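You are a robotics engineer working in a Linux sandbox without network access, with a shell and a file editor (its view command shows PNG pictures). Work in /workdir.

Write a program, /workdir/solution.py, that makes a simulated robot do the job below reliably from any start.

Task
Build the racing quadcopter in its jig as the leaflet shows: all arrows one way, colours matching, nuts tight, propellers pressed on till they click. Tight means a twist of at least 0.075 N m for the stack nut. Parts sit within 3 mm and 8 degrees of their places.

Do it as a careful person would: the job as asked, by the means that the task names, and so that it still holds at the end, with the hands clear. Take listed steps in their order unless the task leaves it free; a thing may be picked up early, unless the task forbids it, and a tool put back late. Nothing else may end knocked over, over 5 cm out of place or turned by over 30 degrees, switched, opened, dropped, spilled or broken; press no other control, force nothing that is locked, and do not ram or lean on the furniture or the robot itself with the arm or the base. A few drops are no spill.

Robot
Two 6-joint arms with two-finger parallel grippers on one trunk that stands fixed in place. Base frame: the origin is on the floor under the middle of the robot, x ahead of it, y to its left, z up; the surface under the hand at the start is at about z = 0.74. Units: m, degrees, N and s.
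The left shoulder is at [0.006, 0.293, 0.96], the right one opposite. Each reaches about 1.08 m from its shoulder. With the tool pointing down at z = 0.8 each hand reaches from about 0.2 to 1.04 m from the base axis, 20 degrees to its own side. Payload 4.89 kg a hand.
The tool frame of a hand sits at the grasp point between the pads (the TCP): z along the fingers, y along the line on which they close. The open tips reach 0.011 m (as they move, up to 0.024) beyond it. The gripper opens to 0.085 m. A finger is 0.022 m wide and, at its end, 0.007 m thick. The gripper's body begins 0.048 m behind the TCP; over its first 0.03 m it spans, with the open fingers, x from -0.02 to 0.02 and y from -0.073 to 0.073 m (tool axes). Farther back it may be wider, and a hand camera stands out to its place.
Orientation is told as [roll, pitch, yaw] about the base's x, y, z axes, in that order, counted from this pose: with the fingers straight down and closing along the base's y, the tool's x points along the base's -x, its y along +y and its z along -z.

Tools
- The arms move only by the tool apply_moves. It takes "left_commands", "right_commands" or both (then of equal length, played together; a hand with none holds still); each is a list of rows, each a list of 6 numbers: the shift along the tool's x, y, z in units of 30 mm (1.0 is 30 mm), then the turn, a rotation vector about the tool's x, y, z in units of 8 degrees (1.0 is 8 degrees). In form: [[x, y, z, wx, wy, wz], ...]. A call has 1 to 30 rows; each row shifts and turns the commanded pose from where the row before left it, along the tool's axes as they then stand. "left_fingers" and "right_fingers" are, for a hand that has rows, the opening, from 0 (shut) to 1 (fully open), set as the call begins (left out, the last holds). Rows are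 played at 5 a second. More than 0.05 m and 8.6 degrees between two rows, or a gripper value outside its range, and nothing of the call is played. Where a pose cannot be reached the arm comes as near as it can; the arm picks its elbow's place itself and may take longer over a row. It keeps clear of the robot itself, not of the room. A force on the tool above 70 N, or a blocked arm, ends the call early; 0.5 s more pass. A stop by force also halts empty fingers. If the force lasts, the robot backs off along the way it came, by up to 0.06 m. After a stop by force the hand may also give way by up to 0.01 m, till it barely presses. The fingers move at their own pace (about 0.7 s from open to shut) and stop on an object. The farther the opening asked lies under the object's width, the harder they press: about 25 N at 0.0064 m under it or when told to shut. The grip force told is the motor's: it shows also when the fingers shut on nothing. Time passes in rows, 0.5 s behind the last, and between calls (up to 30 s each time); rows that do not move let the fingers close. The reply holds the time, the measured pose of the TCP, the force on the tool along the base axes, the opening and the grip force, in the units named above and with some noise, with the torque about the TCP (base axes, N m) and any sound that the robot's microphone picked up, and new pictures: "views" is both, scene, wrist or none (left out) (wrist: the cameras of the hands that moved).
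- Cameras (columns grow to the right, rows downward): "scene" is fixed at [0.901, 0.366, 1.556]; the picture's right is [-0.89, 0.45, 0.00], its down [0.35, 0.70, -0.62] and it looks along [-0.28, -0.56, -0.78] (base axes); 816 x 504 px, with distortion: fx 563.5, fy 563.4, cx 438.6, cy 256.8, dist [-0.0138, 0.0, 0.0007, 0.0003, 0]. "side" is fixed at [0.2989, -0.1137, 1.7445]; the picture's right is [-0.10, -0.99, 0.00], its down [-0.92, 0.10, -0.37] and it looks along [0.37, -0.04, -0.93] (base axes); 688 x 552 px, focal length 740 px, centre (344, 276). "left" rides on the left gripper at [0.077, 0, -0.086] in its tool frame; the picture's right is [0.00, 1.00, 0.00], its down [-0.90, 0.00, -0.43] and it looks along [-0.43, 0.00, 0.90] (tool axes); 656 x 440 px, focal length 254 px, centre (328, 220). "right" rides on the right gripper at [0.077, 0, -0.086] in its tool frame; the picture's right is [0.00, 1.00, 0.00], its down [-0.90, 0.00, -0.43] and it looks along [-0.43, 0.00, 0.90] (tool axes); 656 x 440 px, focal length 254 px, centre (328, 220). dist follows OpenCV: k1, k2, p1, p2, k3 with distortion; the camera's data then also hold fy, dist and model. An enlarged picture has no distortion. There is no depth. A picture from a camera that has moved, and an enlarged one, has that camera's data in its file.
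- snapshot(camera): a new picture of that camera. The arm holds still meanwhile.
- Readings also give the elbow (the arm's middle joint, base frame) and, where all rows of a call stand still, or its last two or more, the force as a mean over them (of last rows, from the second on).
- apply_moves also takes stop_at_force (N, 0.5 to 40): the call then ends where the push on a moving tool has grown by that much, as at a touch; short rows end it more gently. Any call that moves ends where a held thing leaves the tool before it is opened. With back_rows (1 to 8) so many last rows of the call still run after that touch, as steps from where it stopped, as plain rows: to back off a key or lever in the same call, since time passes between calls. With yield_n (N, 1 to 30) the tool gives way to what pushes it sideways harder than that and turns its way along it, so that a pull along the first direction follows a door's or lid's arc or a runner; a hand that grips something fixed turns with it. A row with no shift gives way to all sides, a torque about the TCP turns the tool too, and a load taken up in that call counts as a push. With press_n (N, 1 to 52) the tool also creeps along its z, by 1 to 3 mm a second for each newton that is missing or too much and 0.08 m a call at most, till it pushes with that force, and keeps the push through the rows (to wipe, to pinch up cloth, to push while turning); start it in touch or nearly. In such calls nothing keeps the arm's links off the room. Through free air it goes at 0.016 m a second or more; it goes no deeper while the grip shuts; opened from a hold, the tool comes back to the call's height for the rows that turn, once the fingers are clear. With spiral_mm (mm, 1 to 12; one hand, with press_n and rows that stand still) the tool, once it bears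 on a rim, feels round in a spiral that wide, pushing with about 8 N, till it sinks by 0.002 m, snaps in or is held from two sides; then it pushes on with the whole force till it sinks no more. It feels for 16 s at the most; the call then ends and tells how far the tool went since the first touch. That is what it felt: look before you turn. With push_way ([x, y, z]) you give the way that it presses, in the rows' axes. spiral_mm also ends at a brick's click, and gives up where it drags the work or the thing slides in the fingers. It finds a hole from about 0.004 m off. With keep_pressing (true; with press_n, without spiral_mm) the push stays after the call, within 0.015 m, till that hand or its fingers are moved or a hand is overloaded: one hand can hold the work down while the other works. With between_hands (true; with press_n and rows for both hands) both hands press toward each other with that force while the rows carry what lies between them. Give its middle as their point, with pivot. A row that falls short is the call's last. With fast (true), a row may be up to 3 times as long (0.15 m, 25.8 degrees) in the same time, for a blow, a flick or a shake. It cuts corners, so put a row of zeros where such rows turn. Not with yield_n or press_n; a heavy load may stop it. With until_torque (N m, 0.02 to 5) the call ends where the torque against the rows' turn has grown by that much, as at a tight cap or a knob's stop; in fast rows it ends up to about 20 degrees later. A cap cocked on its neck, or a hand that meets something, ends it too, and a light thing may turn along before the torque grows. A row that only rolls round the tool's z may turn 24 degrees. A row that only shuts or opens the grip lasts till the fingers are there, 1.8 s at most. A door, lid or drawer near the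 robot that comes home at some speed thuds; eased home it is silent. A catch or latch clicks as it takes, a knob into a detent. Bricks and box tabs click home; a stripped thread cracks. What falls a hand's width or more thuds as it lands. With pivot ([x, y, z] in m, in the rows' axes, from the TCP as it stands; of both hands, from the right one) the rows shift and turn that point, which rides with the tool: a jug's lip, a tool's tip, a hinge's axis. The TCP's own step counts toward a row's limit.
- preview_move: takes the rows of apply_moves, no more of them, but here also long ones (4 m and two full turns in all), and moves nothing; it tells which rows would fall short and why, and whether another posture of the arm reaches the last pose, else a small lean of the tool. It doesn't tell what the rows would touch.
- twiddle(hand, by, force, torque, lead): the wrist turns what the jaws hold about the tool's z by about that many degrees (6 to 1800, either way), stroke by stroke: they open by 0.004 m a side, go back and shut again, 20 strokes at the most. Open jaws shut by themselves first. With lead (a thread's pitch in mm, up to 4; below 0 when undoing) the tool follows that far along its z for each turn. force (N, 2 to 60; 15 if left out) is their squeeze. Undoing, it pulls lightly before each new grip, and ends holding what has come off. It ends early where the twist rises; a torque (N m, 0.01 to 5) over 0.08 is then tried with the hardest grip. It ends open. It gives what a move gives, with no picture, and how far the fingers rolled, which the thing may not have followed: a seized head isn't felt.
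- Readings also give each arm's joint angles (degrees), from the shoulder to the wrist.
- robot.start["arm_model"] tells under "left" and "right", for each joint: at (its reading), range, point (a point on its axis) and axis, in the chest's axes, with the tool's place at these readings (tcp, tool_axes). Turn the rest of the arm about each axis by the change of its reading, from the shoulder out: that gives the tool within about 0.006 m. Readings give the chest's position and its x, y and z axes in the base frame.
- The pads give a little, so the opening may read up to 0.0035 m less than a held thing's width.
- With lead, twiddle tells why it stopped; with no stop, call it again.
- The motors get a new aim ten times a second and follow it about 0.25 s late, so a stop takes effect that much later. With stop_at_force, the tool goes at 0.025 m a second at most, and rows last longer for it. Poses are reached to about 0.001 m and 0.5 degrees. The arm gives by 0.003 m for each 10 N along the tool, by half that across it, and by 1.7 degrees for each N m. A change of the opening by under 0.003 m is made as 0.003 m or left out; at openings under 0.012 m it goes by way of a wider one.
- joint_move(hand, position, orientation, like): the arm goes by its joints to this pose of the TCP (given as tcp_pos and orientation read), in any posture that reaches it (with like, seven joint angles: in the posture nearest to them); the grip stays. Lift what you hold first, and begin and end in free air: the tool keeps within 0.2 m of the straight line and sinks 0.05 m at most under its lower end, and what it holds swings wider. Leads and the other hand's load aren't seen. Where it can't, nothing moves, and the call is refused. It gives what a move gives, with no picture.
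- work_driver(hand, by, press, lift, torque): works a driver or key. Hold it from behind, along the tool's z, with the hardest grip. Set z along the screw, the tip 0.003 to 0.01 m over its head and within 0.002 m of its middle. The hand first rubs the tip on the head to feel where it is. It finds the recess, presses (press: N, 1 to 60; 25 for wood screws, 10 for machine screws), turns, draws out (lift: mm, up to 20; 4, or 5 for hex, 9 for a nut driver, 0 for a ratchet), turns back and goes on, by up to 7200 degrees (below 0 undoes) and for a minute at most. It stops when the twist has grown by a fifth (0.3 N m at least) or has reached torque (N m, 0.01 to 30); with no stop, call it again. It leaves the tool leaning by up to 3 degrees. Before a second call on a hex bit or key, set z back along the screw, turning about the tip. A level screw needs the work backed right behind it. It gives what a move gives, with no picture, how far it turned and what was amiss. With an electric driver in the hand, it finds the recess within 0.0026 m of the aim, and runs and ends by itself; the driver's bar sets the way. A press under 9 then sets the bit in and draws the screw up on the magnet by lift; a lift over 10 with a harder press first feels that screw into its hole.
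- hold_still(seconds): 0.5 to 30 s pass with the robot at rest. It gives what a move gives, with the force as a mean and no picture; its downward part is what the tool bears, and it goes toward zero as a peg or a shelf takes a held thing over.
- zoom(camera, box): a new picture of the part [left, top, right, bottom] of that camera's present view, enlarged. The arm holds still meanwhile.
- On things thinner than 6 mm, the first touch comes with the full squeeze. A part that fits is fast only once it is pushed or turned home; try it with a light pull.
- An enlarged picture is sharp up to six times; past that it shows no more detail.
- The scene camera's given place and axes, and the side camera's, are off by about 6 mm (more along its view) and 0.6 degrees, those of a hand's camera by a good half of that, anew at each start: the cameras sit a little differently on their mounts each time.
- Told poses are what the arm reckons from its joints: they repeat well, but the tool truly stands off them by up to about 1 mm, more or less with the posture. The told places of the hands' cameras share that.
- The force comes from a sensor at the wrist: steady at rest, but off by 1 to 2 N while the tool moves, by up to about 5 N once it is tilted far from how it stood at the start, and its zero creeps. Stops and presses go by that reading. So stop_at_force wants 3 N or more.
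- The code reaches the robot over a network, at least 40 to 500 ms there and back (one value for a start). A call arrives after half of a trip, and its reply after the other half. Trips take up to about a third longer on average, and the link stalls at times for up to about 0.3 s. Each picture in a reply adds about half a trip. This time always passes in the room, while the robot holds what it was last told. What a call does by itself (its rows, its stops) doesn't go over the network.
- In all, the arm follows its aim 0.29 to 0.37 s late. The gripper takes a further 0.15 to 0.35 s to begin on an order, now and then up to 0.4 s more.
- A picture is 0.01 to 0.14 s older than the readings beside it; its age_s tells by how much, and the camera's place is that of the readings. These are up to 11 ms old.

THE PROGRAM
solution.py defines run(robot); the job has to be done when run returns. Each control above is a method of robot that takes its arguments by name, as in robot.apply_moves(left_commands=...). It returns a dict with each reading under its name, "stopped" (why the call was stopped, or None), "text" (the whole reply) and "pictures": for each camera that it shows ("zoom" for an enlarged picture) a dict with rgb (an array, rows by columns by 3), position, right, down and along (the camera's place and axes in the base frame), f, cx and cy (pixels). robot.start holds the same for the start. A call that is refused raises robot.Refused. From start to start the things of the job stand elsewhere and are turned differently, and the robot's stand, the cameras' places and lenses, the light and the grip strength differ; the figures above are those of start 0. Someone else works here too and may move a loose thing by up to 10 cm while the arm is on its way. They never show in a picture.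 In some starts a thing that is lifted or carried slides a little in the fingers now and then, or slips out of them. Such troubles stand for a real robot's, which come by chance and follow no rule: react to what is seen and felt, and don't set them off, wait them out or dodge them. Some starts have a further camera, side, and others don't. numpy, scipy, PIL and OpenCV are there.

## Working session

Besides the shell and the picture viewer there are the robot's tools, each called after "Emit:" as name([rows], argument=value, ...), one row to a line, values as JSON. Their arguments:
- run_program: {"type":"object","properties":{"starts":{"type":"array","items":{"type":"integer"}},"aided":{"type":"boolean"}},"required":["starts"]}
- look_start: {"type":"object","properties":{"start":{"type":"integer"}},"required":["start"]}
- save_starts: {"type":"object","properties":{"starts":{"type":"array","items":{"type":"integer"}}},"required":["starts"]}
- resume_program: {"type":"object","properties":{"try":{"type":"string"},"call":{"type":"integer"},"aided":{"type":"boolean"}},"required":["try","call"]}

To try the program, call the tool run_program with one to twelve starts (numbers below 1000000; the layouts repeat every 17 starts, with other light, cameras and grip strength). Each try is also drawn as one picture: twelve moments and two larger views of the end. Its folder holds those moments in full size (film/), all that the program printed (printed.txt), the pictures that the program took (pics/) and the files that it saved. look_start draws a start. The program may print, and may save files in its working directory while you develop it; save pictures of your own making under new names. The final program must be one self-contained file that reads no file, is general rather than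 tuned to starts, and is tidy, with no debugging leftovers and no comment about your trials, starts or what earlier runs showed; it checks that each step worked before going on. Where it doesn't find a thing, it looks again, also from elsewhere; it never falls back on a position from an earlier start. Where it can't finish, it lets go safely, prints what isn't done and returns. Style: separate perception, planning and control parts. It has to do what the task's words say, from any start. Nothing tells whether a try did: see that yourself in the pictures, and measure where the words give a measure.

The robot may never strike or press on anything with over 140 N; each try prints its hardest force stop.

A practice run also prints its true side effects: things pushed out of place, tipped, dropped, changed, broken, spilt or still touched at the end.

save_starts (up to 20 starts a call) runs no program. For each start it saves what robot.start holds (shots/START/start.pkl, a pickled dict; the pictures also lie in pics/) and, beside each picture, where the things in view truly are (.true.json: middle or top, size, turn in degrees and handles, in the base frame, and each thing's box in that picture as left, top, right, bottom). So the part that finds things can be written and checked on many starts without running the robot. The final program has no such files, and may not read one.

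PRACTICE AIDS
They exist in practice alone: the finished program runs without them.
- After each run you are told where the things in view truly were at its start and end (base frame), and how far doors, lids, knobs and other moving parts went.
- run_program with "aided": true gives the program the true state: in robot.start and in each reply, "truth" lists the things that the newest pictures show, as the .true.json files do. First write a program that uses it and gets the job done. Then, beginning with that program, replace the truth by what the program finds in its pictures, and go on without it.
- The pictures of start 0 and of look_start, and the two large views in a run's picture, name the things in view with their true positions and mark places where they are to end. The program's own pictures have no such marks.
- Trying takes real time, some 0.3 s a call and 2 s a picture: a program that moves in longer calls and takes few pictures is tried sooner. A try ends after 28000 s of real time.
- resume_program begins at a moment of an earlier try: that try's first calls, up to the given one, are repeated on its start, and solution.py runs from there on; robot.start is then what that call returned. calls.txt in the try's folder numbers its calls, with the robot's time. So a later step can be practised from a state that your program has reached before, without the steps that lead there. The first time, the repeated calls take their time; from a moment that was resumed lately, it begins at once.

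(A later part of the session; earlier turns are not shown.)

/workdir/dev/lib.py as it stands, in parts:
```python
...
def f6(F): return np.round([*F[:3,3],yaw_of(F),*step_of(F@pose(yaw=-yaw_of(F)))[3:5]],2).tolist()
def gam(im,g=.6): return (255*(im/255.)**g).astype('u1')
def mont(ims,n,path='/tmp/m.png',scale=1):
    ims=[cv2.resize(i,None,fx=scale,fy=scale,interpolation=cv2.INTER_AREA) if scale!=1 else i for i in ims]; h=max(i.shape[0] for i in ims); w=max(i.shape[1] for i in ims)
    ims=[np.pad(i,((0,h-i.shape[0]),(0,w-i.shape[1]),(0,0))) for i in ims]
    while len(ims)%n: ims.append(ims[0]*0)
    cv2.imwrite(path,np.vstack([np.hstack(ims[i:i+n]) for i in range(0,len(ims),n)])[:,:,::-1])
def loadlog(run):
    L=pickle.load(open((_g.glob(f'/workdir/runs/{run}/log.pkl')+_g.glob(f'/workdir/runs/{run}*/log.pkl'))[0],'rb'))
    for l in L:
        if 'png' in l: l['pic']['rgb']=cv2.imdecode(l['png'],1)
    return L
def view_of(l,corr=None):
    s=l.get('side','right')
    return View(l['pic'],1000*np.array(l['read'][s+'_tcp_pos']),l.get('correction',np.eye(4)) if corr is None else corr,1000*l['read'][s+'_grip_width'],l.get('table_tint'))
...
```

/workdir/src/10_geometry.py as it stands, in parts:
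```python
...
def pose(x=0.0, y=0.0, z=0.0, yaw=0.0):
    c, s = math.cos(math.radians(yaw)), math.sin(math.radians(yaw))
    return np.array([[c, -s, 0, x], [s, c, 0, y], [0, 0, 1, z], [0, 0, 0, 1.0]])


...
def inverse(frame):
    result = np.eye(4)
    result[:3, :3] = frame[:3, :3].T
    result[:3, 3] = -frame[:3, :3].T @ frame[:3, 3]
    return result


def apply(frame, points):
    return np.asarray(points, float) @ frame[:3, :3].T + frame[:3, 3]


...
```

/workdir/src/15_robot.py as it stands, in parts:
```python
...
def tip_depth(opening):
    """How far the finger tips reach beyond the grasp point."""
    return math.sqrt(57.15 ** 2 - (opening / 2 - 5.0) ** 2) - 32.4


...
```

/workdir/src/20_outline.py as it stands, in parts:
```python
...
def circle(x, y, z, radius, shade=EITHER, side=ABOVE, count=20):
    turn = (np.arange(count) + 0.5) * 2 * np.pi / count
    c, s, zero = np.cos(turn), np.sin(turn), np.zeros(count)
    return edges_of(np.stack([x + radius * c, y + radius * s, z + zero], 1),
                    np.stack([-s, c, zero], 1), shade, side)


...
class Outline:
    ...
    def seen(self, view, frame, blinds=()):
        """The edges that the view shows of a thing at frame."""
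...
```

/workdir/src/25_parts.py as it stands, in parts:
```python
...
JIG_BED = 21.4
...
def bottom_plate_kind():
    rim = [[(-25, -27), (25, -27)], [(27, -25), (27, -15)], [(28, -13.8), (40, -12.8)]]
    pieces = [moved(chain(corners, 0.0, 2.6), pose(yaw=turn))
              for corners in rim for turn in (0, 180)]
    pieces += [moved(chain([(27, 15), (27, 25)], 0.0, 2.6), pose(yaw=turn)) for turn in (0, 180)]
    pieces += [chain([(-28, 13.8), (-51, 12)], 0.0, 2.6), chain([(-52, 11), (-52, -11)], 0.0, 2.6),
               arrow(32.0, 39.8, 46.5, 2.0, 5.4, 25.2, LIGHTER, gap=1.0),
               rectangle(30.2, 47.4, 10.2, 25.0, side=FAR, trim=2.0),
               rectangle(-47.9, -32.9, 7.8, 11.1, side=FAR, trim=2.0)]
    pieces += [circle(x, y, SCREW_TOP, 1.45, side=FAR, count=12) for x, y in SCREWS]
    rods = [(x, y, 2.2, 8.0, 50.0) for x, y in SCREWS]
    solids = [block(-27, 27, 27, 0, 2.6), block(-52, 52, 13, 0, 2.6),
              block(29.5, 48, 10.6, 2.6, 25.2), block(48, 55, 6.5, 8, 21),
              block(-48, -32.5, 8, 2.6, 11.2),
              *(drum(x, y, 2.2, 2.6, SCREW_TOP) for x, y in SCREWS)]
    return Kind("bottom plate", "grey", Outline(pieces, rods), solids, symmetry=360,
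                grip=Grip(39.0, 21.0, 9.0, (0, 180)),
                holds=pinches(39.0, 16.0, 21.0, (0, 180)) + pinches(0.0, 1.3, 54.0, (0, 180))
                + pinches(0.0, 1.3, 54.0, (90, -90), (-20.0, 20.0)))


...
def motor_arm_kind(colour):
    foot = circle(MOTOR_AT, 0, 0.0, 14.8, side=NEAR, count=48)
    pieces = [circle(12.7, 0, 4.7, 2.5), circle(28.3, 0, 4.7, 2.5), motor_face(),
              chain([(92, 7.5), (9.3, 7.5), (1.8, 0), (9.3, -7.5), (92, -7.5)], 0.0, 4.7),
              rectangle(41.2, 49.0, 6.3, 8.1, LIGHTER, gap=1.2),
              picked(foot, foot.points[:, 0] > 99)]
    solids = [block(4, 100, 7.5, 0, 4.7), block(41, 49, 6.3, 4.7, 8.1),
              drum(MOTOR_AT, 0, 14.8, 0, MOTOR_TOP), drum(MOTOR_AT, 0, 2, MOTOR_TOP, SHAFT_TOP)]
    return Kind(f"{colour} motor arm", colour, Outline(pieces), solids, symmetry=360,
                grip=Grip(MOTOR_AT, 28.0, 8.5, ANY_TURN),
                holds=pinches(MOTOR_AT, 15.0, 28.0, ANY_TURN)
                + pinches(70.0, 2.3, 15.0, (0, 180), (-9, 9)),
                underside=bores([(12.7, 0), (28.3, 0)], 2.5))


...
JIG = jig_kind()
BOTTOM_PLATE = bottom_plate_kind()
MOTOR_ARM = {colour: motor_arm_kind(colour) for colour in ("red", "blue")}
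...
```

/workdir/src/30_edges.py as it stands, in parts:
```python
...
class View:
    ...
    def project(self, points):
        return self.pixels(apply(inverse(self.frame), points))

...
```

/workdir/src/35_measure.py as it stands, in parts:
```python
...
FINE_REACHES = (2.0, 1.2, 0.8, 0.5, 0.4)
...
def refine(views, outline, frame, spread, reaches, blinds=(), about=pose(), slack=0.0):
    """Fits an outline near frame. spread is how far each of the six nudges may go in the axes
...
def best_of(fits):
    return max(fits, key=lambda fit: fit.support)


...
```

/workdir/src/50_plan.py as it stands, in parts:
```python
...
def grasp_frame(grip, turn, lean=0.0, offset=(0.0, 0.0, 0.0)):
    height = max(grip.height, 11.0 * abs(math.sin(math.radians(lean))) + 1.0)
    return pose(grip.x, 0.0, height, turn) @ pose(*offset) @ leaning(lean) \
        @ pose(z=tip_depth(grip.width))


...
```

```bash
cd /workdir && cat dev/lib.py | head -80; ls runs/029_start60/pics | sed -n 90,130p | tr '\n' ' '; sed -n 1,40p src/20_outline.py >/dev/null; cat dev/trace.py | head -70
```

```text
"""exec(open('dev/lib.py').read()) gives the whole library plus picture helpers."""
import glob as _g, pickle, json, sys, time
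for _f in sorted(_g.glob('/workdir/src/*.py')): exec(compile(open(_f).read(),_f,'exec'))
np.set_printoptions(suppress=True,linewidth=170,precision=2)
def f6(F): return np.round([*F[:3,3],yaw_of(F),*step_of(F@pose(yaw=-yaw_of(F)))[3:5]],2).tolist()
def gam(im,g=.6): return (255*(im/255.)**g).astype('u1')
def mont(ims,n,path='/tmp/m.png',scale=1):
    ims=[cv2.resize(i,None,fx=scale,fy=scale,interpolation=cv2.INTER_AREA) if scale!=1 else i for i in ims]; h=max(i.shape[0] for i in ims); w=max(i.shape[1] for i in ims)
    ims=[np.pad(i,((0,h-i.shape[0]),(0,w-i.shape[1]),(0,0))) for i in ims]
    while len(ims)%n: ims.append(ims[0]*0)
    cv2.imwrite(path,np.vstack([np.hstack(ims[i:i+n]) for i in range(0,len(ims),n)])[:,:,::-1])
def loadlog(run):
    L=pickle.load(open((_g.glob(f'/workdir/runs/{run}/log.pkl')+_g.glob(f'/workdir/runs/{run}*/log.pkl'))[0],'rb'))
    for l in L:
        if 'png' in l: l['pic']['rgb']=cv2.imdecode(l['png'],1)
    return L
def view_of(l,corr=None):
    s=l.get('side','right')
    return View(l['pic'],1000*np.array(l['read'][s+'_tcp_pos']),l.get('correction',np.eye(4)) if corr is None else corr,1000*l['read'][s+'_grip_width'],l.get('table_tint'))
def draw(view,outline,F,im=None,col=(0,255,0),blinds=()):
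    if im is None: im=gam(view.rgb,.7)
    e=outline.seen(view,F,blinds)
    for u in view.project(apply(F,e.points)):
        i,j=int(round(u[1])),int(round(u[0])); im[i:i+2,j]=col; im[i,j:j+2]=col
    return im
def ortho(v,F,hx,hy,res,grid=10):
    X,Y=np.meshgrid(np.arange(-hx,hx,res),np.arange(hy,-hy,-res))
    uv=v.project(apply(F,np.stack([X,Y,X*0],-1))).astype('f4')
    im=gam(cv2.remap(v.rgb,uv,None,cv2.INTER_LINEAR),.7)
    if grid:
        o=im.copy()
        for x in np.arange(-(hx//grid)*grid,hx,grid): o[:,min(int(round((x+hx)/res)),o.shape[1]-1)]=(255,255,0) if x==0 else (0,255,255)
        for y in np.arange(-(hy//grid)*grid,hy,grid): o[min(int(round((hy-y)/res)),o.shape[0]-1)]=(255,255,0) if y==0 else (0,255,255)
        im=(0.7*im+0.3*o).astype('u1')
    return im
def truth(n):
    out=[]
    for f in _g.glob(f'/workdir/shots/{n%17}/**/*.true.json',recursive=True):
        for t in json.load(open(f))['things']:
            if not any(o['name']==t['name'] and o['centre']==t['centre'] for o in out): out.append(t)
    return out
def note(*a): pass
import gzip
KINDS={k.name:k for k in PARTS+[JIG]}
def room_of(d):
    r=Room(d['table']); r.things=[Thing(KINDS[n],f,m,t,fx) for n,f,m,t,fx in d['things']]
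    r.tall,r.strange,r.seen,r.walls,r.lain=d['tall'],d['strange'],d['seen'],d['walls'],d['lain']; r.clutter=d.get('clutter',np.zeros(Room.SHAPE,bool)); return r
def cases(run): return pickle.load(gzip.open(f'/workdir/runs/{run}/cases.pkl.gz'))
def arms_of(p): return [Arm(p['model'][s],p['chest']) for s in ('right','left')]
def room_map(room,mid,half,extra=(),k=6):
    im=np.zeros((*Room.SHAPE,3),'u1'); im[room.seen]=60; im[room.strange]=(200,60,200); t=room.tall>0; im[t]=np.stack([np.clip(room.tall[t]*1.2,0,255)]*2+[0*room.tall[t]],1)
    i,j=room.cells(np.array(mid)); n=int(half/3); im=cv2.resize(np.pad(im,((n,n),(n,n),(0,0)))[i:i+2*n,j:j+2*n],None,fx=k,fy=k,interpolation=cv2.INTER_NEAREST)
    o=Room.CORNER+3*(np.array([i,j])-n-.5)
    for pts,col in [(apply(t.frame,t.kind.surface[0]),(0,255,0) if t.fixed else (0,200,255)) for t in room.things]+list(extra):
        for a,b in ((pts[:,:2]-o)/3*k).astype(int):
            if 0<=a<len(im) and 0<=b<len(im): im[a,b]=col
    return im[::-1,::-1].copy()
111_zoom.png 118_zoom.json 118_zoom.png 120_zoom.json 120_zoom.png 123_zoom.json 123_zoom.png 125_zoom.json 125_zoom.png 127_zoom.json 127_zoom.png 132_zoom.json 132_zoom.png 135_zoom.json 135_zoom.png 145_zoom.json 145_zoom.png 147_zoom.json 147_zoom.png 149_zoom.json 149_zoom.png 151_zoom.json 151_zoom.png 154_zoom.json 154_zoom.png 158_zoom.json 158_zoom.png 163_zoom.json 163_zoom.png 167_zoom.json 167_zoom.png 178_zoom.json 178_zoom.png 180_zoom.json 180_zoom.png 182_zoom.json 182_zoom.png 185_zoom.json 185_zoom.png 189_zoom.json 189_zoom.png import pickle as _pk, time as _tm, os as _os
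_TF=open('trace.txt','w')
def _tr(*a): print(*a,file=_TF,flush=True)
_LOG=[]; _call=Link.call; _H={}; _hi=Hand.__init__
def _hinit(self,link,side,room): _hi(self,link,side,room); _H[side]=self
Hand.__init__=_hinit
_X=0; _N=[0]
def _traced(self,name,**a):
    r=_call(self,name,**a); _N[0]+=1
    h='left' if ('left_commands' in a or a.get('camera')=='left' or a.get('hand')=='left') else 'right'
    if name in('zoom','snapshot'):
        p=list(r['pictures'].values())[0]
        _LOG.append(dict(n=_N[0],side=h,pic={k:v for k,v in p.items() if k!='rgb'},png=cv2.imencode('.png',p['rgb'])[1],width=_H[h].width,correction=_H[h].correction.copy(),table_tint=_H[h].table_tint,read={k:v for k,v in self.readings.items() if k not in('pictures','arm_model','text')}))
        _tr(f'  #{_N[0]} pic{len(_LOG)-1} {h} f={p["f"]}')
    else:
        H=_H[h]; P=H.pose
        std=('time','left_','right_','chest','left joints','right joints')
        extra=[l for l in r['text'].splitlines() if not l.startswith(std)]
        o={k:v for k,v in a.items() if not k.endswith('commands')}
        _tr(f'  #{_N[0]} t={r.get("time")} {name[:5]} {h[0]} {len(a.get(h+"_commands",[]))} {({k:(round(v,3) if isinstance(v,float) else v) for k,v in o.items()}) or ""} p={np.round(P[:3,3],1).tolist()} o={H.reading("orientation")} F={H.reading("contact_force")} w={H.width:.1f} g={H.reading("grasp_force")}',*([x[:110] for x in extra]))
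    return r
Link.call=_traced
def _save(): _pk.dump(_LOG,open('log.pkl','wb'))
def f6(F): return np.round([*F[:3,3],yaw_of(F),*step_of(F@pose(yaw=-yaw_of(F)))[3:5]],2).tolist()
def note(tag,name,F=None,fit=None):
    _tr(tag,name,f6(F) if isinstance(F,np.ndarray) and F.shape==(4,4) else F,*([f'share {fit.share:.2f} sup {fit.support}'] if fit else []))
_run=run
def run(robot):
    t0=_tm.time()
    try: _run(robot)
    finally: _save(); _tr('real',round(_tm.time()-t0))
```

```bash
cd /workdir && cat > /tmp/a.py <<'E'
exec(open('/workdir/dev/lib.py').read())
L=loadlog('029_start60')
mont([gam(L[i]['pic']['rgb'],.7) for i in (47,54,55,56)],2,scale=1.3)
E
python3 /tmp/a.py
```

```text
(no output)
```

View /tmp/m.png

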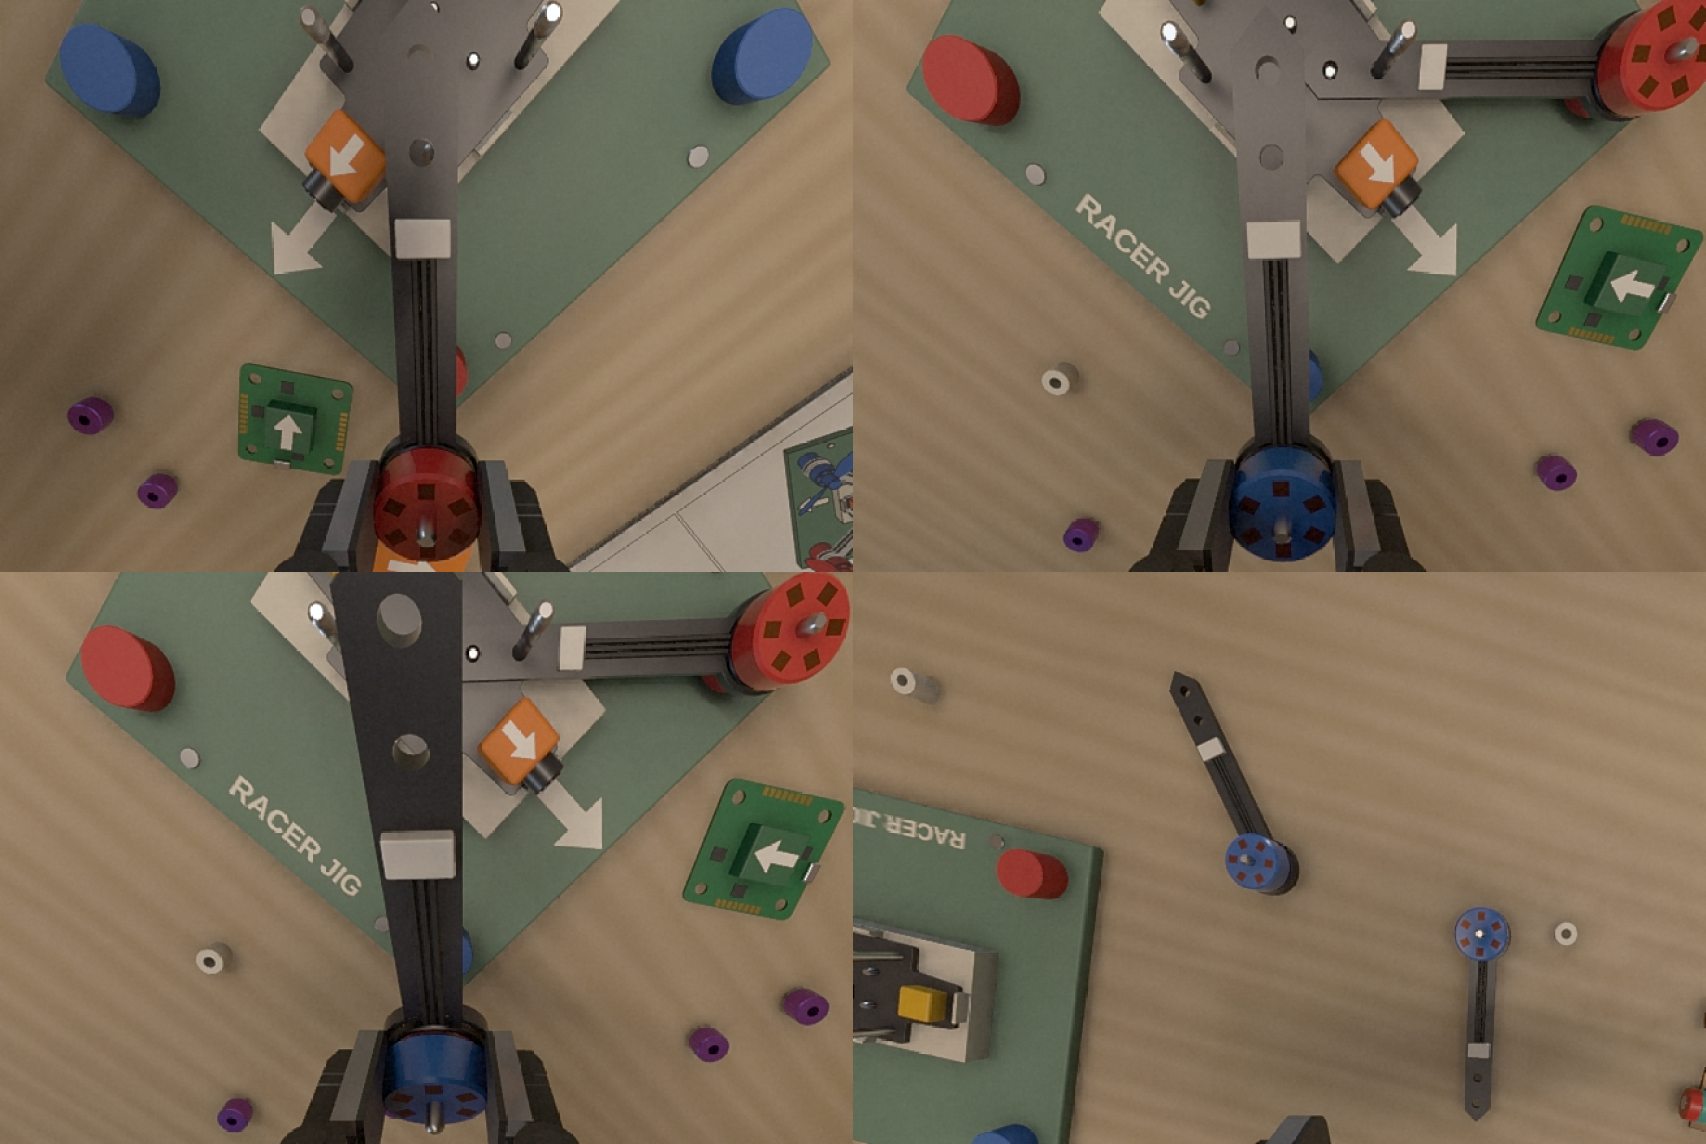

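```bash
cd /workdir && grep -nE "^(HELD|TARGET|DEPTH|SEAT|SLIP|DROP|LOCATE)" runs/029_start60/trace.txt | sed -e 's/ motor arm//; s/bottom plate/bp/; s/, /,/g' | cut -c1-110 | sed -n 1,70p
```

```text
109:HELD bp [-0.11,-0.06,0.58,-0.04,-0.36,0.23] share 0.90 sup 405
110:TARGET jig [-0.07,1.44,0.19,-0.05,0.0,0.0] share 1.00 sup 117
114:DEPTH bp [-0.14,0.27,0.68,-0.24,0.03,0.13]
118:SEAT bp [0.0,-0.22,0.43,-0.4,-0.32,-0.53] share 0.88 sup 378
137:HELD red [-0.07,0.09,1.22,-0.06,-0.15,0.55] share 0.89 sup 176
138:TARGET bp [-0.62,0.6,0.06,-0.06,0.0,0.0] share 0.95 sup 226
144:DEPTH red [-0.33,0.19,0.64,-0.04,-0.06,0.05]
148:SEAT red [-0.17,0.15,0.48,0.01,-0.12,-0.15] share 0.94 sup 199
168:HELD blue [0.51,-1.92,-3.81,0.97,-0.27,-2.04] share 0.95 sup 218
169:TARGET bp [0.09,0.66,-0.02,0.06,0.0,0.0] share 0.63 sup 19
172:DEPTH blue [-0.18,-0.05,5.78,-0.08,-0.16,0.36]
175:HELD blue [-0.13,-6.84,18.18,3.59,0.8,9.42] share 0.48 sup -71
190:LOCATE blue [497.59,-112.48,738.86,23.21,0.09,-0.55] tilt 1 edges 0.51 filled 1.15 before 0.00 share 0.89 
203:HELD blue [0.61,-2.21,-3.77,1.16,-0.02,-2.0] share 0.95 sup 218
204:TARGET bp [0.41,0.28,-0.12,-0.87,0.0,0.0] share 0.70 sup 64
209:DEPTH blue [-0.37,-0.34,5.78,0.05,-0.31,0.3]
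212:HELD blue [2.16,-2.64,37.76,1.33,0.08,19.35] share 0.57 sup -16
227:LOCATE blue [495.91,-111.64,739.25,24.74,-0.15,-0.51] tilt 1 edges 0.51 filled 1.15 before 0.00 share 0.89
240:HELD blue [0.01,0.06,0.4,0.01,0.1,0.25] share 0.98 sup 231
241:TARGET bp [0.2,-0.64,0.01,-0.14,0.0,0.0] share 0.15 sup -280
247:DEPTH blue [0.75,-0.38,6.51,-0.07,0.3,-0.05]
250:HELD blue [0.47,-11.33,13.16,5.99,0.89,6.89] share 0.48 sup -84
265:LOCATE blue [496.07,-108.02,739.78,20.68,0.01,-0.47] tilt 0 edges 0.50 filled 1.16 before 0.00 share 0.89 
278:HELD blue [-0.01,0.07,0.45,0.03,0.23,0.11] share 1.00 sup 244
279:TARGET bp [0.01,-0.15,-0.0,0.07,0.0,0.0] share 0.16 sup -274
285:DEPTH blue [0.27,-0.54,6.44,-0.09,0.03,-0.38]
288:HELD blue [0.72,-13.56,2.05,6.73,-0.19,3.48] share 0.50 sup -70
303:LOCATE blue [495.5,-109.79,739.25,21.31,-0.12,-0.51] tilt 1 edges 0.51 filled 1.17 before 0.00 share 0.89 
316:HELD blue [-0.01,0.06,0.22,-0.0,-0.07,0.12] share 0.99 sup 242
317:TARGET bp [-0.49,-0.5,-0.01,0.22,0.0,0.0] share 0.18 sup -263
321:DEPTH blue [0.81,-0.3,6.28,0.02,0.13,-0.18]
324:HELD blue [0.7,-11.97,14.51,6.32,1.22,7.66] share 0.46 sup -98
339:LOCATE blue [495.94,-111.61,739.12,22.54,0.05,-0.46] tilt 0 edges 0.52 filled 1.16 before 0.00 share 0.90 
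352:HELD blue [-0.05,0.1,0.38,0.0,0.27,0.14] share 0.98 sup 234
353:TARGET bp [0.19,-0.03,0.01,0.0,0.0,0.0] share 0.12 sup -299
358:DEPTH blue [0.75,0.01,6.52,0.36,0.17,-0.06]
361:HELD blue [0.24,13.42,-3.71,-6.93,-0.07,-0.12] share 0.46 sup -88
376:LOCATE blue [501.11,-120.54,739.1,27.26,-0.07,-0.54] tilt 1 edges 0.51 filled 1.15 before 0.00 share 0.89 
389:HELD blue [-0.03,0.06,0.24,0.01,0.03,0.06] share 0.98 sup 234
390:TARGET bp [0.23,-0.0,0.01,0.11,0.0,0.0] share 0.14 sup -285
396:DEPTH blue [0.54,-0.44,6.32,0.03,0.23,-0.04]
399:HELD blue [1.61,16.49,-12.63,-8.64,-0.9,-4.95] share 0.47 sup -81
414:LOCATE blue [495.04,-108.48,738.68,20.51,0.22,-0.53] tilt 1 edges 0.50 filled 1.13 before 0.00 share 0.88 
427:HELD blue [-0.07,0.12,0.53,-0.01,0.22,0.1] share 0.99 sup 237
428:TARGET bp [0.82,-0.71,-0.01,-0.22,0.0,0.0] share 0.17 sup -265
431:DEPTH blue [0.66,-0.59,6.46,-0.18,0.22,-0.0]
434:HELD blue [1.89,-17.17,-12.52,8.64,-1.1,-4.76] share 0.48 sup -77
449:LOCATE blue [496.89,-111.38,738.76,22.78,0.08,-0.55] tilt 1 edges 0.50 filled 1.14 before 0.00 share 0.88 
462:HELD blue [-0.04,0.07,0.57,0.04,0.21,0.21] share 0.99 sup 239
463:TARGET bp [0.5,-0.14,-0.03,-0.38,0.0,0.0] share 0.19 sup -253
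466:DEPTH blue [1.14,-0.44,5.67,0.02,-0.09,0.51]
469:HELD blue [0.84,-3.12,28.53,1.63,0.02,14.28] share 0.59 sup -7
484:LOCATE blue [495.65,-107.9,739.03,20.49,0.16,-0.52] tilt 1 edges 0.50 filled 1.16 before 0.00 share 0.88 s
497:HELD blue [0.01,0.11,0.43,-0.02,0.11,0.22] share 0.99 sup 242
498:TARGET bp [-0.31,0.12,0.02,0.13,0.0,0.0] share 0.23 sup -228
503:DEPTH blue [0.11,0.38,6.18,0.15,0.11,-0.08]
506:HELD blue [0.3,-12.26,8.2,6.2,0.14,6.0] share 0.48 sup -84
521:LOCATE blue [496.34,-109.36,738.66,21.28,0.2,-0.59] tilt 1 edges 0.50 filled 1.12 before 0.00 share 0.88 s
534:HELD blue [-0.03,0.08,0.46,0.03,0.29,0.19] share 0.99 sup 239
535:TARGET bp [-0.23,0.43,0.03,0.16,0.0,0.0] share 0.23 sup -227
538:DEPTH blue [0.14,0.15,6.4,-0.13,0.09,-0.01]
541:HELD blue [-0.03,-10.89,-1.32,5.39,-0.75,1.11] share 0.57 sup -21
556:LOCATE blue [493.65,-104.8,738.81,19.98,0.05,-0.55] tilt 1 edges 0.50 filled 1.15 before 0.00 share 0.89 s
569:HELD blue [0.01,0.08,0.27,0.01,0.13,0.06] share 0.99 sup 241
570:TARGET bp [-0.41,0.3,0.03,0.2,0.0,0.0] share 0.23 sup -230
575:DEPTH blue [0.79,-0.23,6.23,-0.1,0.13,-0.13]
578:HELD blue [0.53,-12.54,9.56,6.29,-0.35,6.82] share 0.50 sup -71
593:LOCATE blue [497.65,-117.46,740.11,26.26,-0.29,-0.37] tilt 0 edges 0.52 filled 1.15 before 0.00 share 0.90
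606:HELD blue [0.05,0.06,0.0,0.01,0.08,-0.01] share 0.99 sup 237
607:TARGET bp [-0.1,0.1,0.01,0.2,0.0,0.0] share 0.23 sup -229
```

```bash
cd /workdir && grep -hE "^TARGET bottom" runs/02[5-9]_*/trace.txt | awk '{print $(NF-2)}' | sort -n | awk '{a[NR]=$1} END{print NR; for(i=1;i<=NR;i+=int(NR/25)) printf "%s ", a[i]; print ""}'; cat src/20_outline.py
```

```text
196
0.12 0.21 0.54 0.63 0.65 0.67 0.69 0.71 0.72 0.73 0.74 0.75 0.76 0.77 0.77 0.78 0.80 0.81 0.83 0.84 0.85 0.86 0.87 0.88 0.89 0.91 0.93 0.94 
# ======================================================================================
# Outlines: the edges of a thing that show in a picture
# ======================================================================================

LIGHTER, EITHER, DARKER = 1, 0, -1      # the inside of an edge, against its outside
NEAR, ALWAYS, FAR = 1, 0, -1            # on which side of the thing an edge shows, seen from above
ABOVE, BELOW = 2, -2                    # edges on a face that is seen from above, or from below
FAINT_EDGE = 0.025

Edges = namedtuple("Edges", "points tangents shade side")


def edges_of(points, tangents, shade, side):
    count = len(points)
    return Edges(np.asarray(points, float), unit(np.asarray(tangents, float)),
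                 np.full(count, float(shade)), np.full(count, float(side)))


def joined(pieces):
    return Edges(*(np.concatenate(column) for column in zip(*pieces)))


def line(start, end, shade=EITHER, side=ABOVE, gap=2.0):
    """A straight edge, with the inside on its left."""
    start, end = np.asarray(start, float), np.asarray(end, float)
    count = max(2, round(np.linalg.norm(end - start) / gap))
    points = start + np.outer((np.arange(count) + 1.0) / (count + 1.0), end - start)
    return edges_of(points, np.tile(end - start, (count, 1)), shade, side)


def polygon(corners, z, shade=EITHER, side=ABOVE, gap=2.0):
    return joined([line((*a, z), (*b, z), shade, side, gap)
                   for a, b in zip(corners, [*corners[1:], corners[0]])])


def rectangle(x0, x1, half_width, z, shade=EITHER, side=ABOVE, gap=2.0, trim=0.0):
    y = half_width
    ends = [((x0 + trim, -y), (x1 - trim, -y)), ((x1, trim - y), (x1, y - trim)),
            ((x1 - trim, y), (x0 + trim, y)), ((x0, y - trim), (x0, trim - y))]
    return joined([line((*a, z), (*b, z), shade, side, gap) for a, b in ends])


def arrow(tail, neck, tip, shaft, head, z, shade, gap=1.5):
    return polygon([(tail, -shaft), (neck, -shaft), (neck, -head), (tip, 0), (neck, head),
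                    (neck, shaft), (tail, shaft)], z, shade, gap=gap)


def circle(x, y, z, radius, shade=EITHER, side=ABOVE, count=20):
    turn = (np.arange(count) + 0.5) * 2 * np.pi / count
    c, s, zero = np.cos(turn), np.sin(turn), np.zeros(count)
    return edges_of(np.stack([x + radius * c, y + radius * s, z + zero], 1),
                    np.stack([-s, c, zero], 1), shade, side)


def moved(edges, frame):
    return edges._replace(points=apply(frame, edges.points),
                          tangents=edges.tangents @ frame[:3, :3].T)


def chain(corners, foot, top, gap=2.0):
    """The edges of an upright wall: its foot where it faces the camera, else its top."""
    return joined([line((*a, z), (*b, z), side=side, gap=gap)
                   for a, b in zip(corners, corners[1:]) for z, side in ((foot, NEAR), (top, FAR))])


def picked(edges, which):
    return Edges(*(column[which] for column in edges))


class Outline:
    """Fixed edges, and upright rods (x, y, radius, foot, top) whose edges move with the view.

    With a shape, the edges that the thing itself hides are left out."""

    def __init__(self, pieces, rods=(), shape=None):
        self.edges, self.rods, self.shape = joined(pieces), list(rods), shape

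    def seen(self, view, frame, blinds=()):
        """The edges that the view shows of a thing at frame."""
        eye = apply(inverse(frame), view.frame[:3, 3])
        pieces = [self.edges]
        for x, y, radius, foot, top in self.rods:
            dy, dx = radius * unit(np.array([eye[0] - x, y - eye[1]]))
            pieces.append(line((x + dx, y + dy, foot), (x + dx, y + dy, top), side=ALWAYS, gap=1.0))
            pieces.append(line((x - dx, y - dy, top), (x - dx, y - dy, foot), side=ALWAYS, gap=1.0))
        edges = joined(pieces)
        to_eye = unit(eye - edges.points)
        facing = (to_eye * np.cross(edges.tangents, [0.0, 0.0, 1.0])).sum(1) * np.sign(to_eye[:, 2])
        keep = np.where(np.abs(edges.side) == ABOVE, to_eye[:, 2] * edges.side > 0.4,
                        (edges.side == ALWAYS) | (facing * edges.side > 0.05))
        if self.shape:
            rays = edges.points + np.geomspace(1.0, 60.0, 14)[:, None, None] * to_eye
            keep &= self.shape(rays).min(0) > -0.3
        return picked(edges, keep & view.shows(apply(frame, edges.points), blinds))
```

```bash
cd /workdir && cat > /tmp/a.py <<'E'
exec(open('/workdir/dev/lib.py').read())
L=loadlog('029_start60')
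kind=MOTOR_ARM['blue']
v0=view_of(L[53]); v=view_of(L[54])
# grasp frame: from picture 53
g=grasp_frame(kind.grip,0)
best=None
for turn in (0,180):
    F=v0.hand@inverse(grasp_frame(kind.grip,turn))
    fit=refine([v0],kind.outline,F,[1.5,1.5,0.5,0,0,2],(4,3)+FINE_REACHES,about=pose(kind.grip.x))
    print(turn,fit.share,fit.support)
    if best is None or fit.support>best.support: best=fit
frame=inverse(v0.hand)@best.frame
pads = inverse(frame) @ pose(z=5.0 - tip_depth(kind.grip.width))
ims=[]
for reaches in ((5,3,*FINE_REACHES),(3,*FINE_REACHES),FINE_REACHES,FINE_REACHES[1:]):
    fit=refine([v],kind.outline,v.hand@frame,[0.3,0.3,4,1,2,1],reaches,about=pads)
    print(reaches,f6(inverse(v.hand@frame)@fit.frame),fit.share,fit.support)
    v2=view_of(L[54]); 
    im=cv2.resize(gam(v.rgb,.7),None,fx=4,fy=4,interpolation=cv2.INTER_CUBIC)
    e=kind.outline.seen(v,fit.frame)
    for u in v.project(apply(fit.frame,e.points)): cv2.circle(im,tuple(int(x) for x in (u+.5)*4),2,(0,255,0),-1)
    ims.append(im[0:1000,1050:1550])
mont(ims,4)
E
python3 /tmp/a.py
```

```text
0 0.9635627530364372 224
180 0.9310344827586207 120
(5, 3, 2.0, 1.2, 0.8, 0.5, 0.4) [0.51, -1.92, -3.98, 0.98, -0.22, -2.14] 0.9516129032258065 218
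(3, 2.0, 1.2, 0.8, 0.5, 0.4) [0.51, -1.92, -3.98, 0.98, -0.21, -2.14] 0.9516129032258065 218
(2.0, 1.2, 0.8, 0.5, 0.4) [0.51, -1.92, -3.98, 0.98, -0.21, -2.14] 0.9516129032258065 218
(1.2, 0.8, 0.5, 0.4) [0.51, -1.91, -3.96, 0.98, -0.22, -2.13] 0.9516129032258065 218
```

View /tmp/m.png

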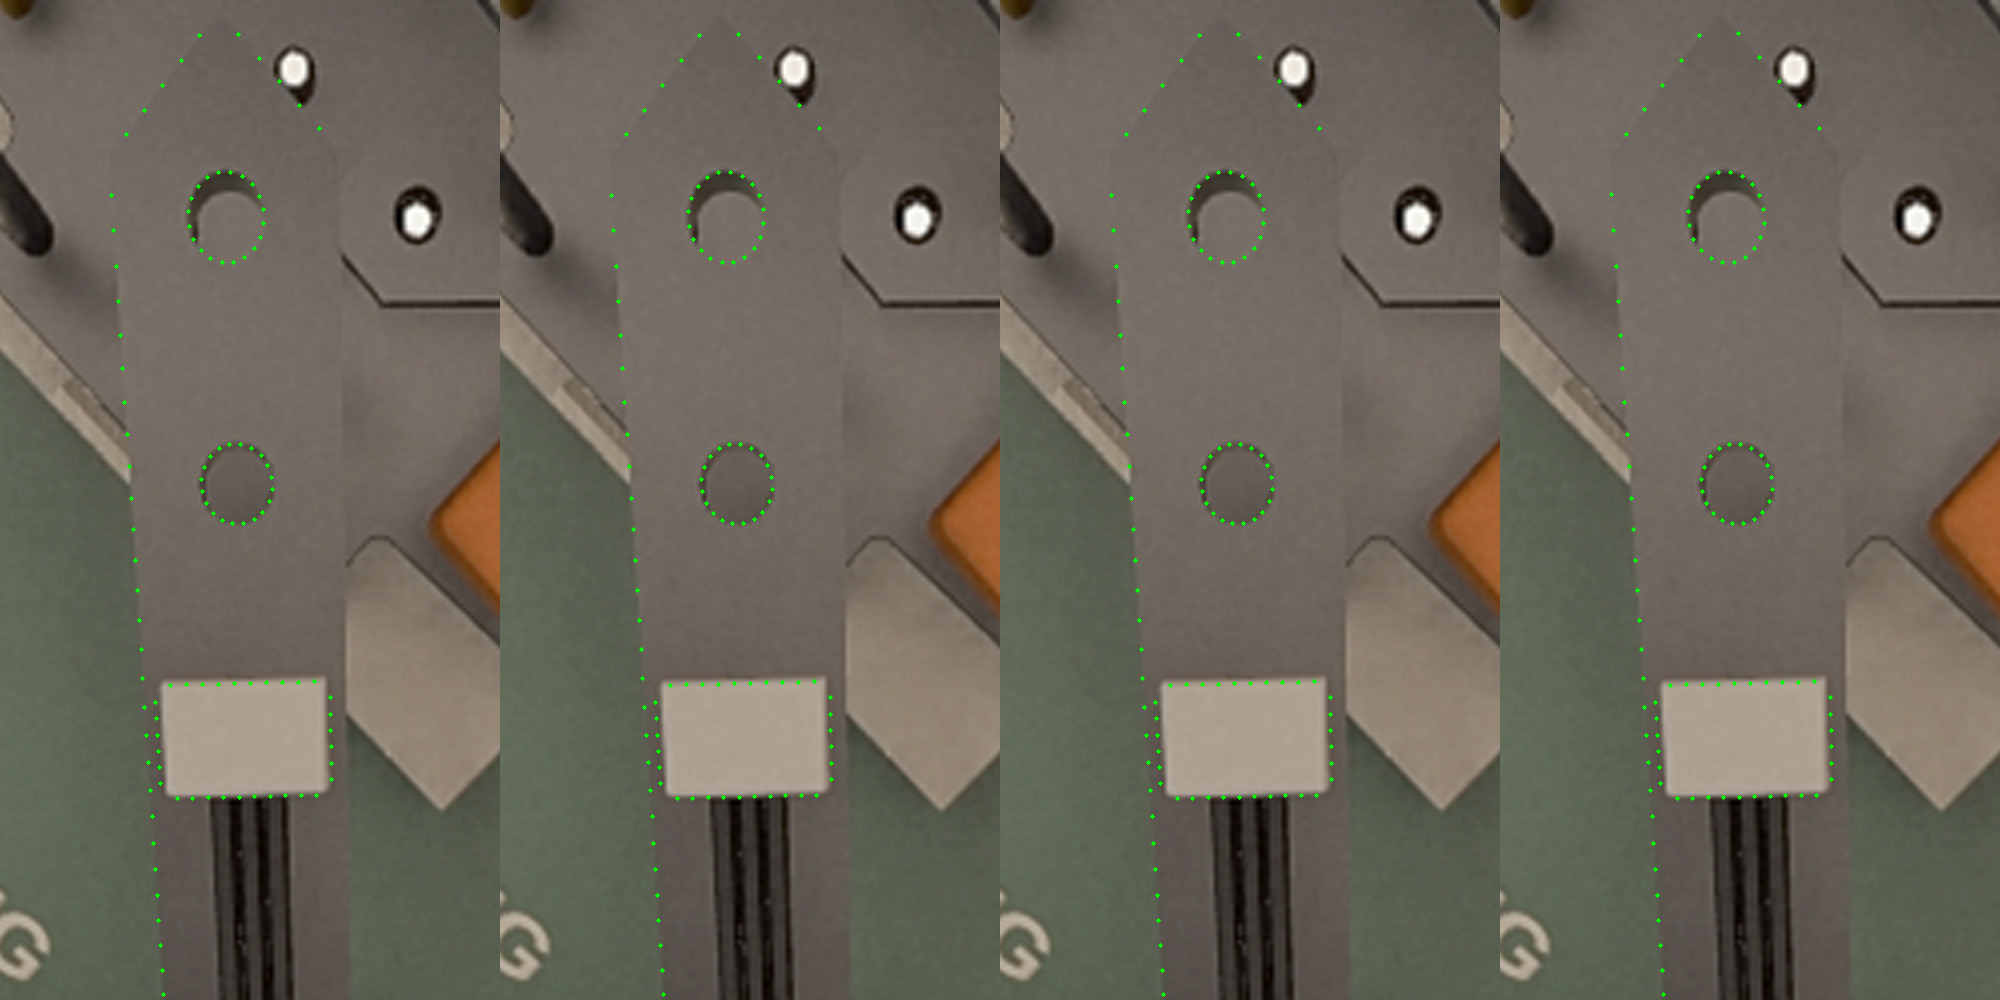

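```bash
cd /workdir && python3 - <<'E'
import glob,re,ast
rows=[]
for f in sorted(glob.glob('runs/0[12]*_start*/trace.txt')):
    T=open(f).read().splitlines()
    for i,l in enumerate(T):
        m=re.match(r'HELD (.*?) (\[.*\]) share ([\d.]+) sup (-?\d+)',l)
        if m:
            v=ast.literal_eval(m[2])
            big=abs(v[3])>0.6 or abs(v[5])>1.2 or abs(v[4])>1.5 or abs(v[0])>1 or abs(v[1])>1
            if big and float(m[3])>0.75:
                d=next((x for x in T[i+1:i+14] if x.startswith(('DEPTH','HELD'))),'')
                t=T[i+1] if T[i+1].startswith('TARGET') else ''
                print(f[5:16],i,m[1][:12],v,m[3],'|',re.sub(r'.*share','',t),'|',re.sub(r'^(\w+).*\[(.*)\].*',r'\1 \2',d)[:30])
E
```

```text
023_start0/ 207 red motor ar [1.31, -2.75, -7.45, 1.41, -0.18, -3.72] 0.96 |  0.91 sup 179 | DEPTH 0.5, 0.01, 0.12, -0.01, 
025_start21 239 red motor ar [0.54, -0.3, -3.6, 0.18, 0.11, -1.68] 0.92 |  0.68 sup 51 | DEPTH 0.1, 0.04, 0.54, -0.24, 
027_start52 290 blue motor a [0.91, 6.37, -4.57, -3.34, -0.24, -2.47] 0.99 |  0.94 sup 178 | DEPTH 0.51, 0.31, 0.17, -0.2, 
028_start42 162 blue motor a [0.52, -0.5, -3.93, 0.31, 0.26, -1.9] 0.91 |  0.94 sup 215 | DEPTH -0.76, 0.38, 1.01, -0.12
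028_start49 156 bottom plate [0.8, 0.26, -3.62, -0.07, 0.22, -3.29] 0.86 |  1.00 sup 95 | DEPTH -0.38, 0.57, -0.19, 0.13
029_start60 167 blue motor a [0.51, -1.92, -3.81, 0.97, -0.27, -2.04] 0.95 |  0.63 sup 19 | DEPTH -0.18, -0.05, 5.78, -0.0
029_start60 202 blue motor a [0.61, -2.21, -3.77, 1.16, -0.02, -2.0] 0.95 |  0.70 sup 64 | DEPTH -0.37, -0.34, 5.78, 0.05
029_start60 641 blue motor a [1.15, -5.77, -6.5, 3.02, 0.05, -3.46] 0.99 |  0.21 sup -238 | DEPTH 0.02, 0.13, 5.96, -0.11,
029_start71 108 bottom plate [0.53, 0.18, -1.49, -0.45, -0.28, -1.74] 0.93 |  0.89 sup 81 | DEPTH 0.05, -0.13, 0.58, 0.17,
029_start71 135 red motor ar [0.42, -1.81, -2.59, 0.95, 0.04, -1.4] 0.92 |  0.95 sup 243 | DEPTH -0.01, 0.69, 0.47, 0.25,
029_start71 1307 blue propell [0.13, 0.15, 0.92, 13.44, 1.2, 0.03] 0.99 |  0.94 sup 97 | DEPTH 0.1, 0.48, 0.99, -0.28, 
```

```bash
cd /workdir && cat > /tmp/a.py <<'E'
exec(open('/workdir/dev/lib.py').read())
L=loadlog('029_start60')
jig=pose(664.86,-281.34,740.47,-102.52)
P=jig@pose(z=JIG_BED)
for i in (41,42,43,44,47,48,49,50,51,54,55,56,57,58):
    v=view_of(L[i])
    fit=best_of(refine([v],BOTTOM_PLATE.outline,P@pose(dx,dy),[1,1,0.3,0,0,0.7],(3,)+FINE_REACHES,(),pose(20,-20)) for dx in (-1,1) for dy in (-1,1))
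    fj=refine([v],JIG.outline,jig,[1,1,0.3,0,0,0.7],(3,)+FINE_REACHES,())
    print(i,L[i]['pic'].get('age_s'),f6(inverse(P)@fit.frame)[:4],round(fit.share,2),fit.support,'| jig',f6(inverse(jig)@fj.frame)[:4],round(fj.share,2),fj.support,'| rel',f6(inverse(fj.frame)@fit.frame)[:4])
print(L[54]['pic'].keys())
E
python3 /tmp/a.py
```

```text
41 0.049 [-0.36, 1.38, 0.52, -1.02] 0.9 403 | jig [-0.4, 0.84, 0.09, -0.81] 0.85 128 | rel [0.03, 0.53, 21.83, -0.21]
42 0.039 [1.15, -1.1, 0.07, -1.04] 0.96 458 | jig [0.47, -1.15, 0.38, -0.89] 0.93 262 | rel [0.68, 0.06, 21.09, -0.15]
43 0.021 [-0.54, 0.99, 0.12, -1.14] 0.86 339 | jig [-0.96, 0.56, 0.05, -0.76] 1.0 317 | rel [0.42, 0.44, 21.46, -0.37]
44 0.04 [-0.65, 1.78, 0.01, -0.89] 0.91 410 | jig [-0.98, 1.74, -0.48, -0.68] 0.96 285 | rel [0.33, 0.04, 21.88, -0.2]
47 0.02 [-1.19, 1.31, 0.04, -1.27] 0.83 202 | jig [-1.43, 0.93, 0.06, -0.77] 0.86 158 | rel [0.24, 0.37, 21.38, -0.5]
48 0.031 [-0.88, 1.25, 0.14, -1.43] 0.92 251 | jig [-1.43, 1.17, -0.23, -0.8] 0.85 131 | rel [0.55, 0.08, 21.77, -0.63]
49 0.031 [1.57, -1.3, 0.11, -1.19] 0.91 402 | jig [0.78, -1.08, 0.31, -0.88] 0.86 207 | rel [0.8, -0.21, 21.2, -0.31]
50 0.027 [-0.51, 1.06, 0.04, -1.18] 0.95 452 | jig [-1.09, 0.9, 0.01, -0.78] 0.93 262 | rel [0.58, 0.17, 21.43, -0.4]
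51 0.045 [-0.8, 1.37, 0.17, -1.02] 0.89 387 | jig [-1.32, 1.67, -0.29, -0.7] 0.91 245 | rel [0.52, -0.29, 21.86, -0.32]
54 0.029 [1.27, 1.56, -0.07, -0.9] 0.67 61 | jig [0.48, 1.39, 0.14, -0.8] 0.74 84 | rel [0.79, 0.18, 21.19, -0.09]
55 0.042 [0.66, 1.36, -0.05, -2.09] 0.77 150 | jig [0.11, 1.16, 0.05, -0.78] 0.75 96 | rel [0.55, 0.21, 21.3, -1.31]
56 0.035 [-0.18, -1.46, -0.01, -0.36] 0.83 81 | jig [1.69, -0.68, 0.11, 0.74] 0.73 33 | rel [-1.88, -0.76, 21.28, -1.1]
57 0.04 [1.82, -1.17, 0.01, -1.28] 0.82 259 | jig [1.41, -1.5, -0.06, -0.8] 0.83 100 | rel [0.41, 0.34, 21.47, -0.48]
58 0.039 [0.36, 0.22, -0.08, -0.9] 0.84 262 | jig [-0.02, -0.41, 0.11, -0.79] 0.94 115 | rel [0.37, 0.63, 21.2, -0.11]
dict_keys(['position', 'right', 'down', 'along', 'f', 'cx', 'cy', 'age_s', 'rgb'])
```

```bash
cd /workdir && sed -n 1,60p src/50_plan.py | grep -n "leaflet_seats" ; grep -n "def leaflet_seats" -A32 src/*.py | cut -d- -f3- | cut -c1-130; grep -n "def lies_at" -A12 src/*.py | cut -d- -f3-
```

```text
24:def leaflet_seats():
src/50_plan.py:24:def leaflet_seats():
    """Every part's seat, in the order of the leaflet's steps."""
    def on_screws(kind, x, y, z, yaw=0.0):
        return Seat(kind, 0, pose(x, y, z, yaw), SCREW_TOP - z)

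    arms = [("red", 45), ("blue", -45), ("red", -135), ("blue", 135)]
    crosswise = [SCREWS[index] for index in (0, 2, 1, 3)]
    return [Seat(BOTTOM_PLATE, None, pose(z=JIG_BED), 6.0),
            *(on_screws(MOTOR_ARM[colour], 0, 0, 2.9, yaw) for colour, yaw in arms),
            on_screws(SPEED_CONTROLLER, 0, 0, 8.2),
            *(on_screws(SLEEVE, x, y, 16.5) for x, y in SCREWS),
            on_screws(FLIGHT_CONTROLLER, 0, 0, 28.7),
            on_screws(TOP_PLATE, 0, 0, 30.8),
            *(on_screws(NUT, x, y, 46.1) for x, y in crosswise),
            *(Seat(PROPELLER[colour], 1 + index, pose(MOTOR_AT, 0, MOTOR_TOP + 1.2, 90),
                   SHAFT_TOP - MOTOR_TOP - 1.2) for index, (colour, _) in enumerate(arms))]


def finished_model(seats, jig):
    """All parts as they will stand when the job is done."""
    things = []
    for seat in seats:
        carrier = jig if seat.carrier is None else things[seat.carrier]
        things.append(Thing(seat.kind, carrier.frame @ seat.frame, fixed=True))
    return things


def body_points(arm, frame, opening):
    return np.concatenate([apply(frame, hand_skin(round(opening))), arm.links(frame)])


def spacing(room, arm, frame, opening, without=None):
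    """How well the hand fits in at this pose: the room to its sides (mm), or zero."""
src/47_stray.py:179:def lies_at(thing, place):
    """Whether a part lies in a pose, give or take what pictures cannot tell."""
    kind, error = thing.kind, inverse(place) @ thing.frame
    if np.linalg.norm(apply(error, kind.centre) - kind.centre) > 2.4:
        return False
    if not kind.symmetry:
        return tilt_of(error) < 12.0
    return tilt_of(error) < 2.5 and abs(wrap(yaw_of(error) * 360.0 / kind.symmetry)) < 8.0


def locate(room, kind, views, earlier, middle, half, seats=()):
    """A part of this kind that is new within half of a point, or None. It may be on a seat."""
    evidence = Evidence(room, views, earlier)
```

```bash
cd /workdir && ls -d runs/02[3-9]_* | tr '\n' ' '; du -sh runs; df -h /workdir | tail -1; cat dev/x_cases.py; cat dev/x_drop.py
```

```text
runs/023_start0 runs/023_start13 runs/023_start2 runs/023_start7 runs/024_start18 runs/024_start21 runs/024_start22 runs/024_start23 runs/025_start18 runs/025_start21 runs/025_start22 runs/025_start23 runs/026_start25 runs/026_start26 runs/026_start27 runs/026_start29 runs/026_start31 runs/026_start32 runs/026_start33 runs/026_start35 runs/027_start43 runs/027_start44 runs/027_start46 runs/027_start52 runs/028_start42 runs/028_start48 runs/028_start49 runs/028_start50 runs/029_start60 runs/029_start69 runs/029_start71 runs/029_start72 4.8G	runs
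/dev/vda        252G  6.3G   75G   8% /
# practice only: keeps what locate and the rescue planners were given
_locate=locate; _CASES=[]; _PLANS=[]; _look=Hand.look; _stand=Rescuer.stand_up
def _room(r): return dict(things=[(t.kind.name,t.frame.copy(),t.merit,t.tint,t.fixed) for t in r.things],tall=r.tall.copy(),strange=r.strange.copy(),seen=r.seen.copy(),clutter=r.clutter.copy(),walls=list(r.walls),lain=list(r.lain),table=r.table)
def _lk(self,points=None):
    v=_look(self,points); v.index=len(_LOG)-1; return v
Hand.look=_lk
def locate(room,kind,views,earlier,middle,half,seats=()):
    note('CASE',kind.name,len(_CASES))
    _CASES.append(dict(kind=kind.name,pics=[v.index for v in views],ref=earlier and [v.index for v in earlier],room=_room(room),middle=middle,half=half,seats=seats))
    return _locate(room,kind,views,earlier,middle,half,seats)
def _st(self,thing,spurned):
    note('PLAN',thing.kind.name,len(_PLANS))
    _PLANS.append(dict(kind=thing.kind.name,frame=thing.frame.copy(),spurned=list(spurned),room=_room(self.room),model=self.scout.right.link.readings['arm_model'],chest=self.scout.right.link.readings['chest position']))
    return _stand(self,thing,spurned)
Rescuer.stand_up=_st
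_save0=_save
def _save():
    import gzip; _save0(); _pk.dump((_CASES,_PLANS),gzip.open('cases.pkl.gz','wb',1))
# practice only: lets parts fall at random moments of their carry
_P_DROP=0.4
_D=dict(rng=None,plan=None,done=set())
_put_on=Builder.put_on; _play=Hand.play
def _put(self,seat,turn):
    if _D['rng'] is None: _D['rng']=np.random.default_rng(int(self.link.robot.start['pictures']['scene']['rgb'].sum()))
    n=len(self.fitted); r=_D['rng']
    if n not in _D['done']:
        _D['done'].add(n)
        if r.random()<(_P_DROP if seat.kind not in (NUT,SLEEVE) else .35): _D['plan']=[0 if r.random()<.3 else 1, min(1.,r.uniform(.25,1.3))]
    try: return _put_on(self,seat,turn)
    finally: _D['plan']=None
def _pl(self,steps,opening=None,**o):
    p=_D['plan']
    if p and self.load:
        if p[0]: p[0]-=1
        else:
            _D['plan']=None; k=max(0,round(p[1]*len(steps))-2)
            if k: _play(self,steps[:k])
            thing,frame,width=self.load; self.load=None
            _play(self,(steps[k:k+3]+[np.zeros(6)]*3)[:3],width+6.)
            thing.frame=self.pose@frame; note('DROP',thing.kind.name,f'{p[1]:.2f}')
            self.move(raised(self.aim,60.)); raise Slip(thing)
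    return _play(self,steps,opening,**o)
Builder.put_on=_put; Hand.play=_pl
```

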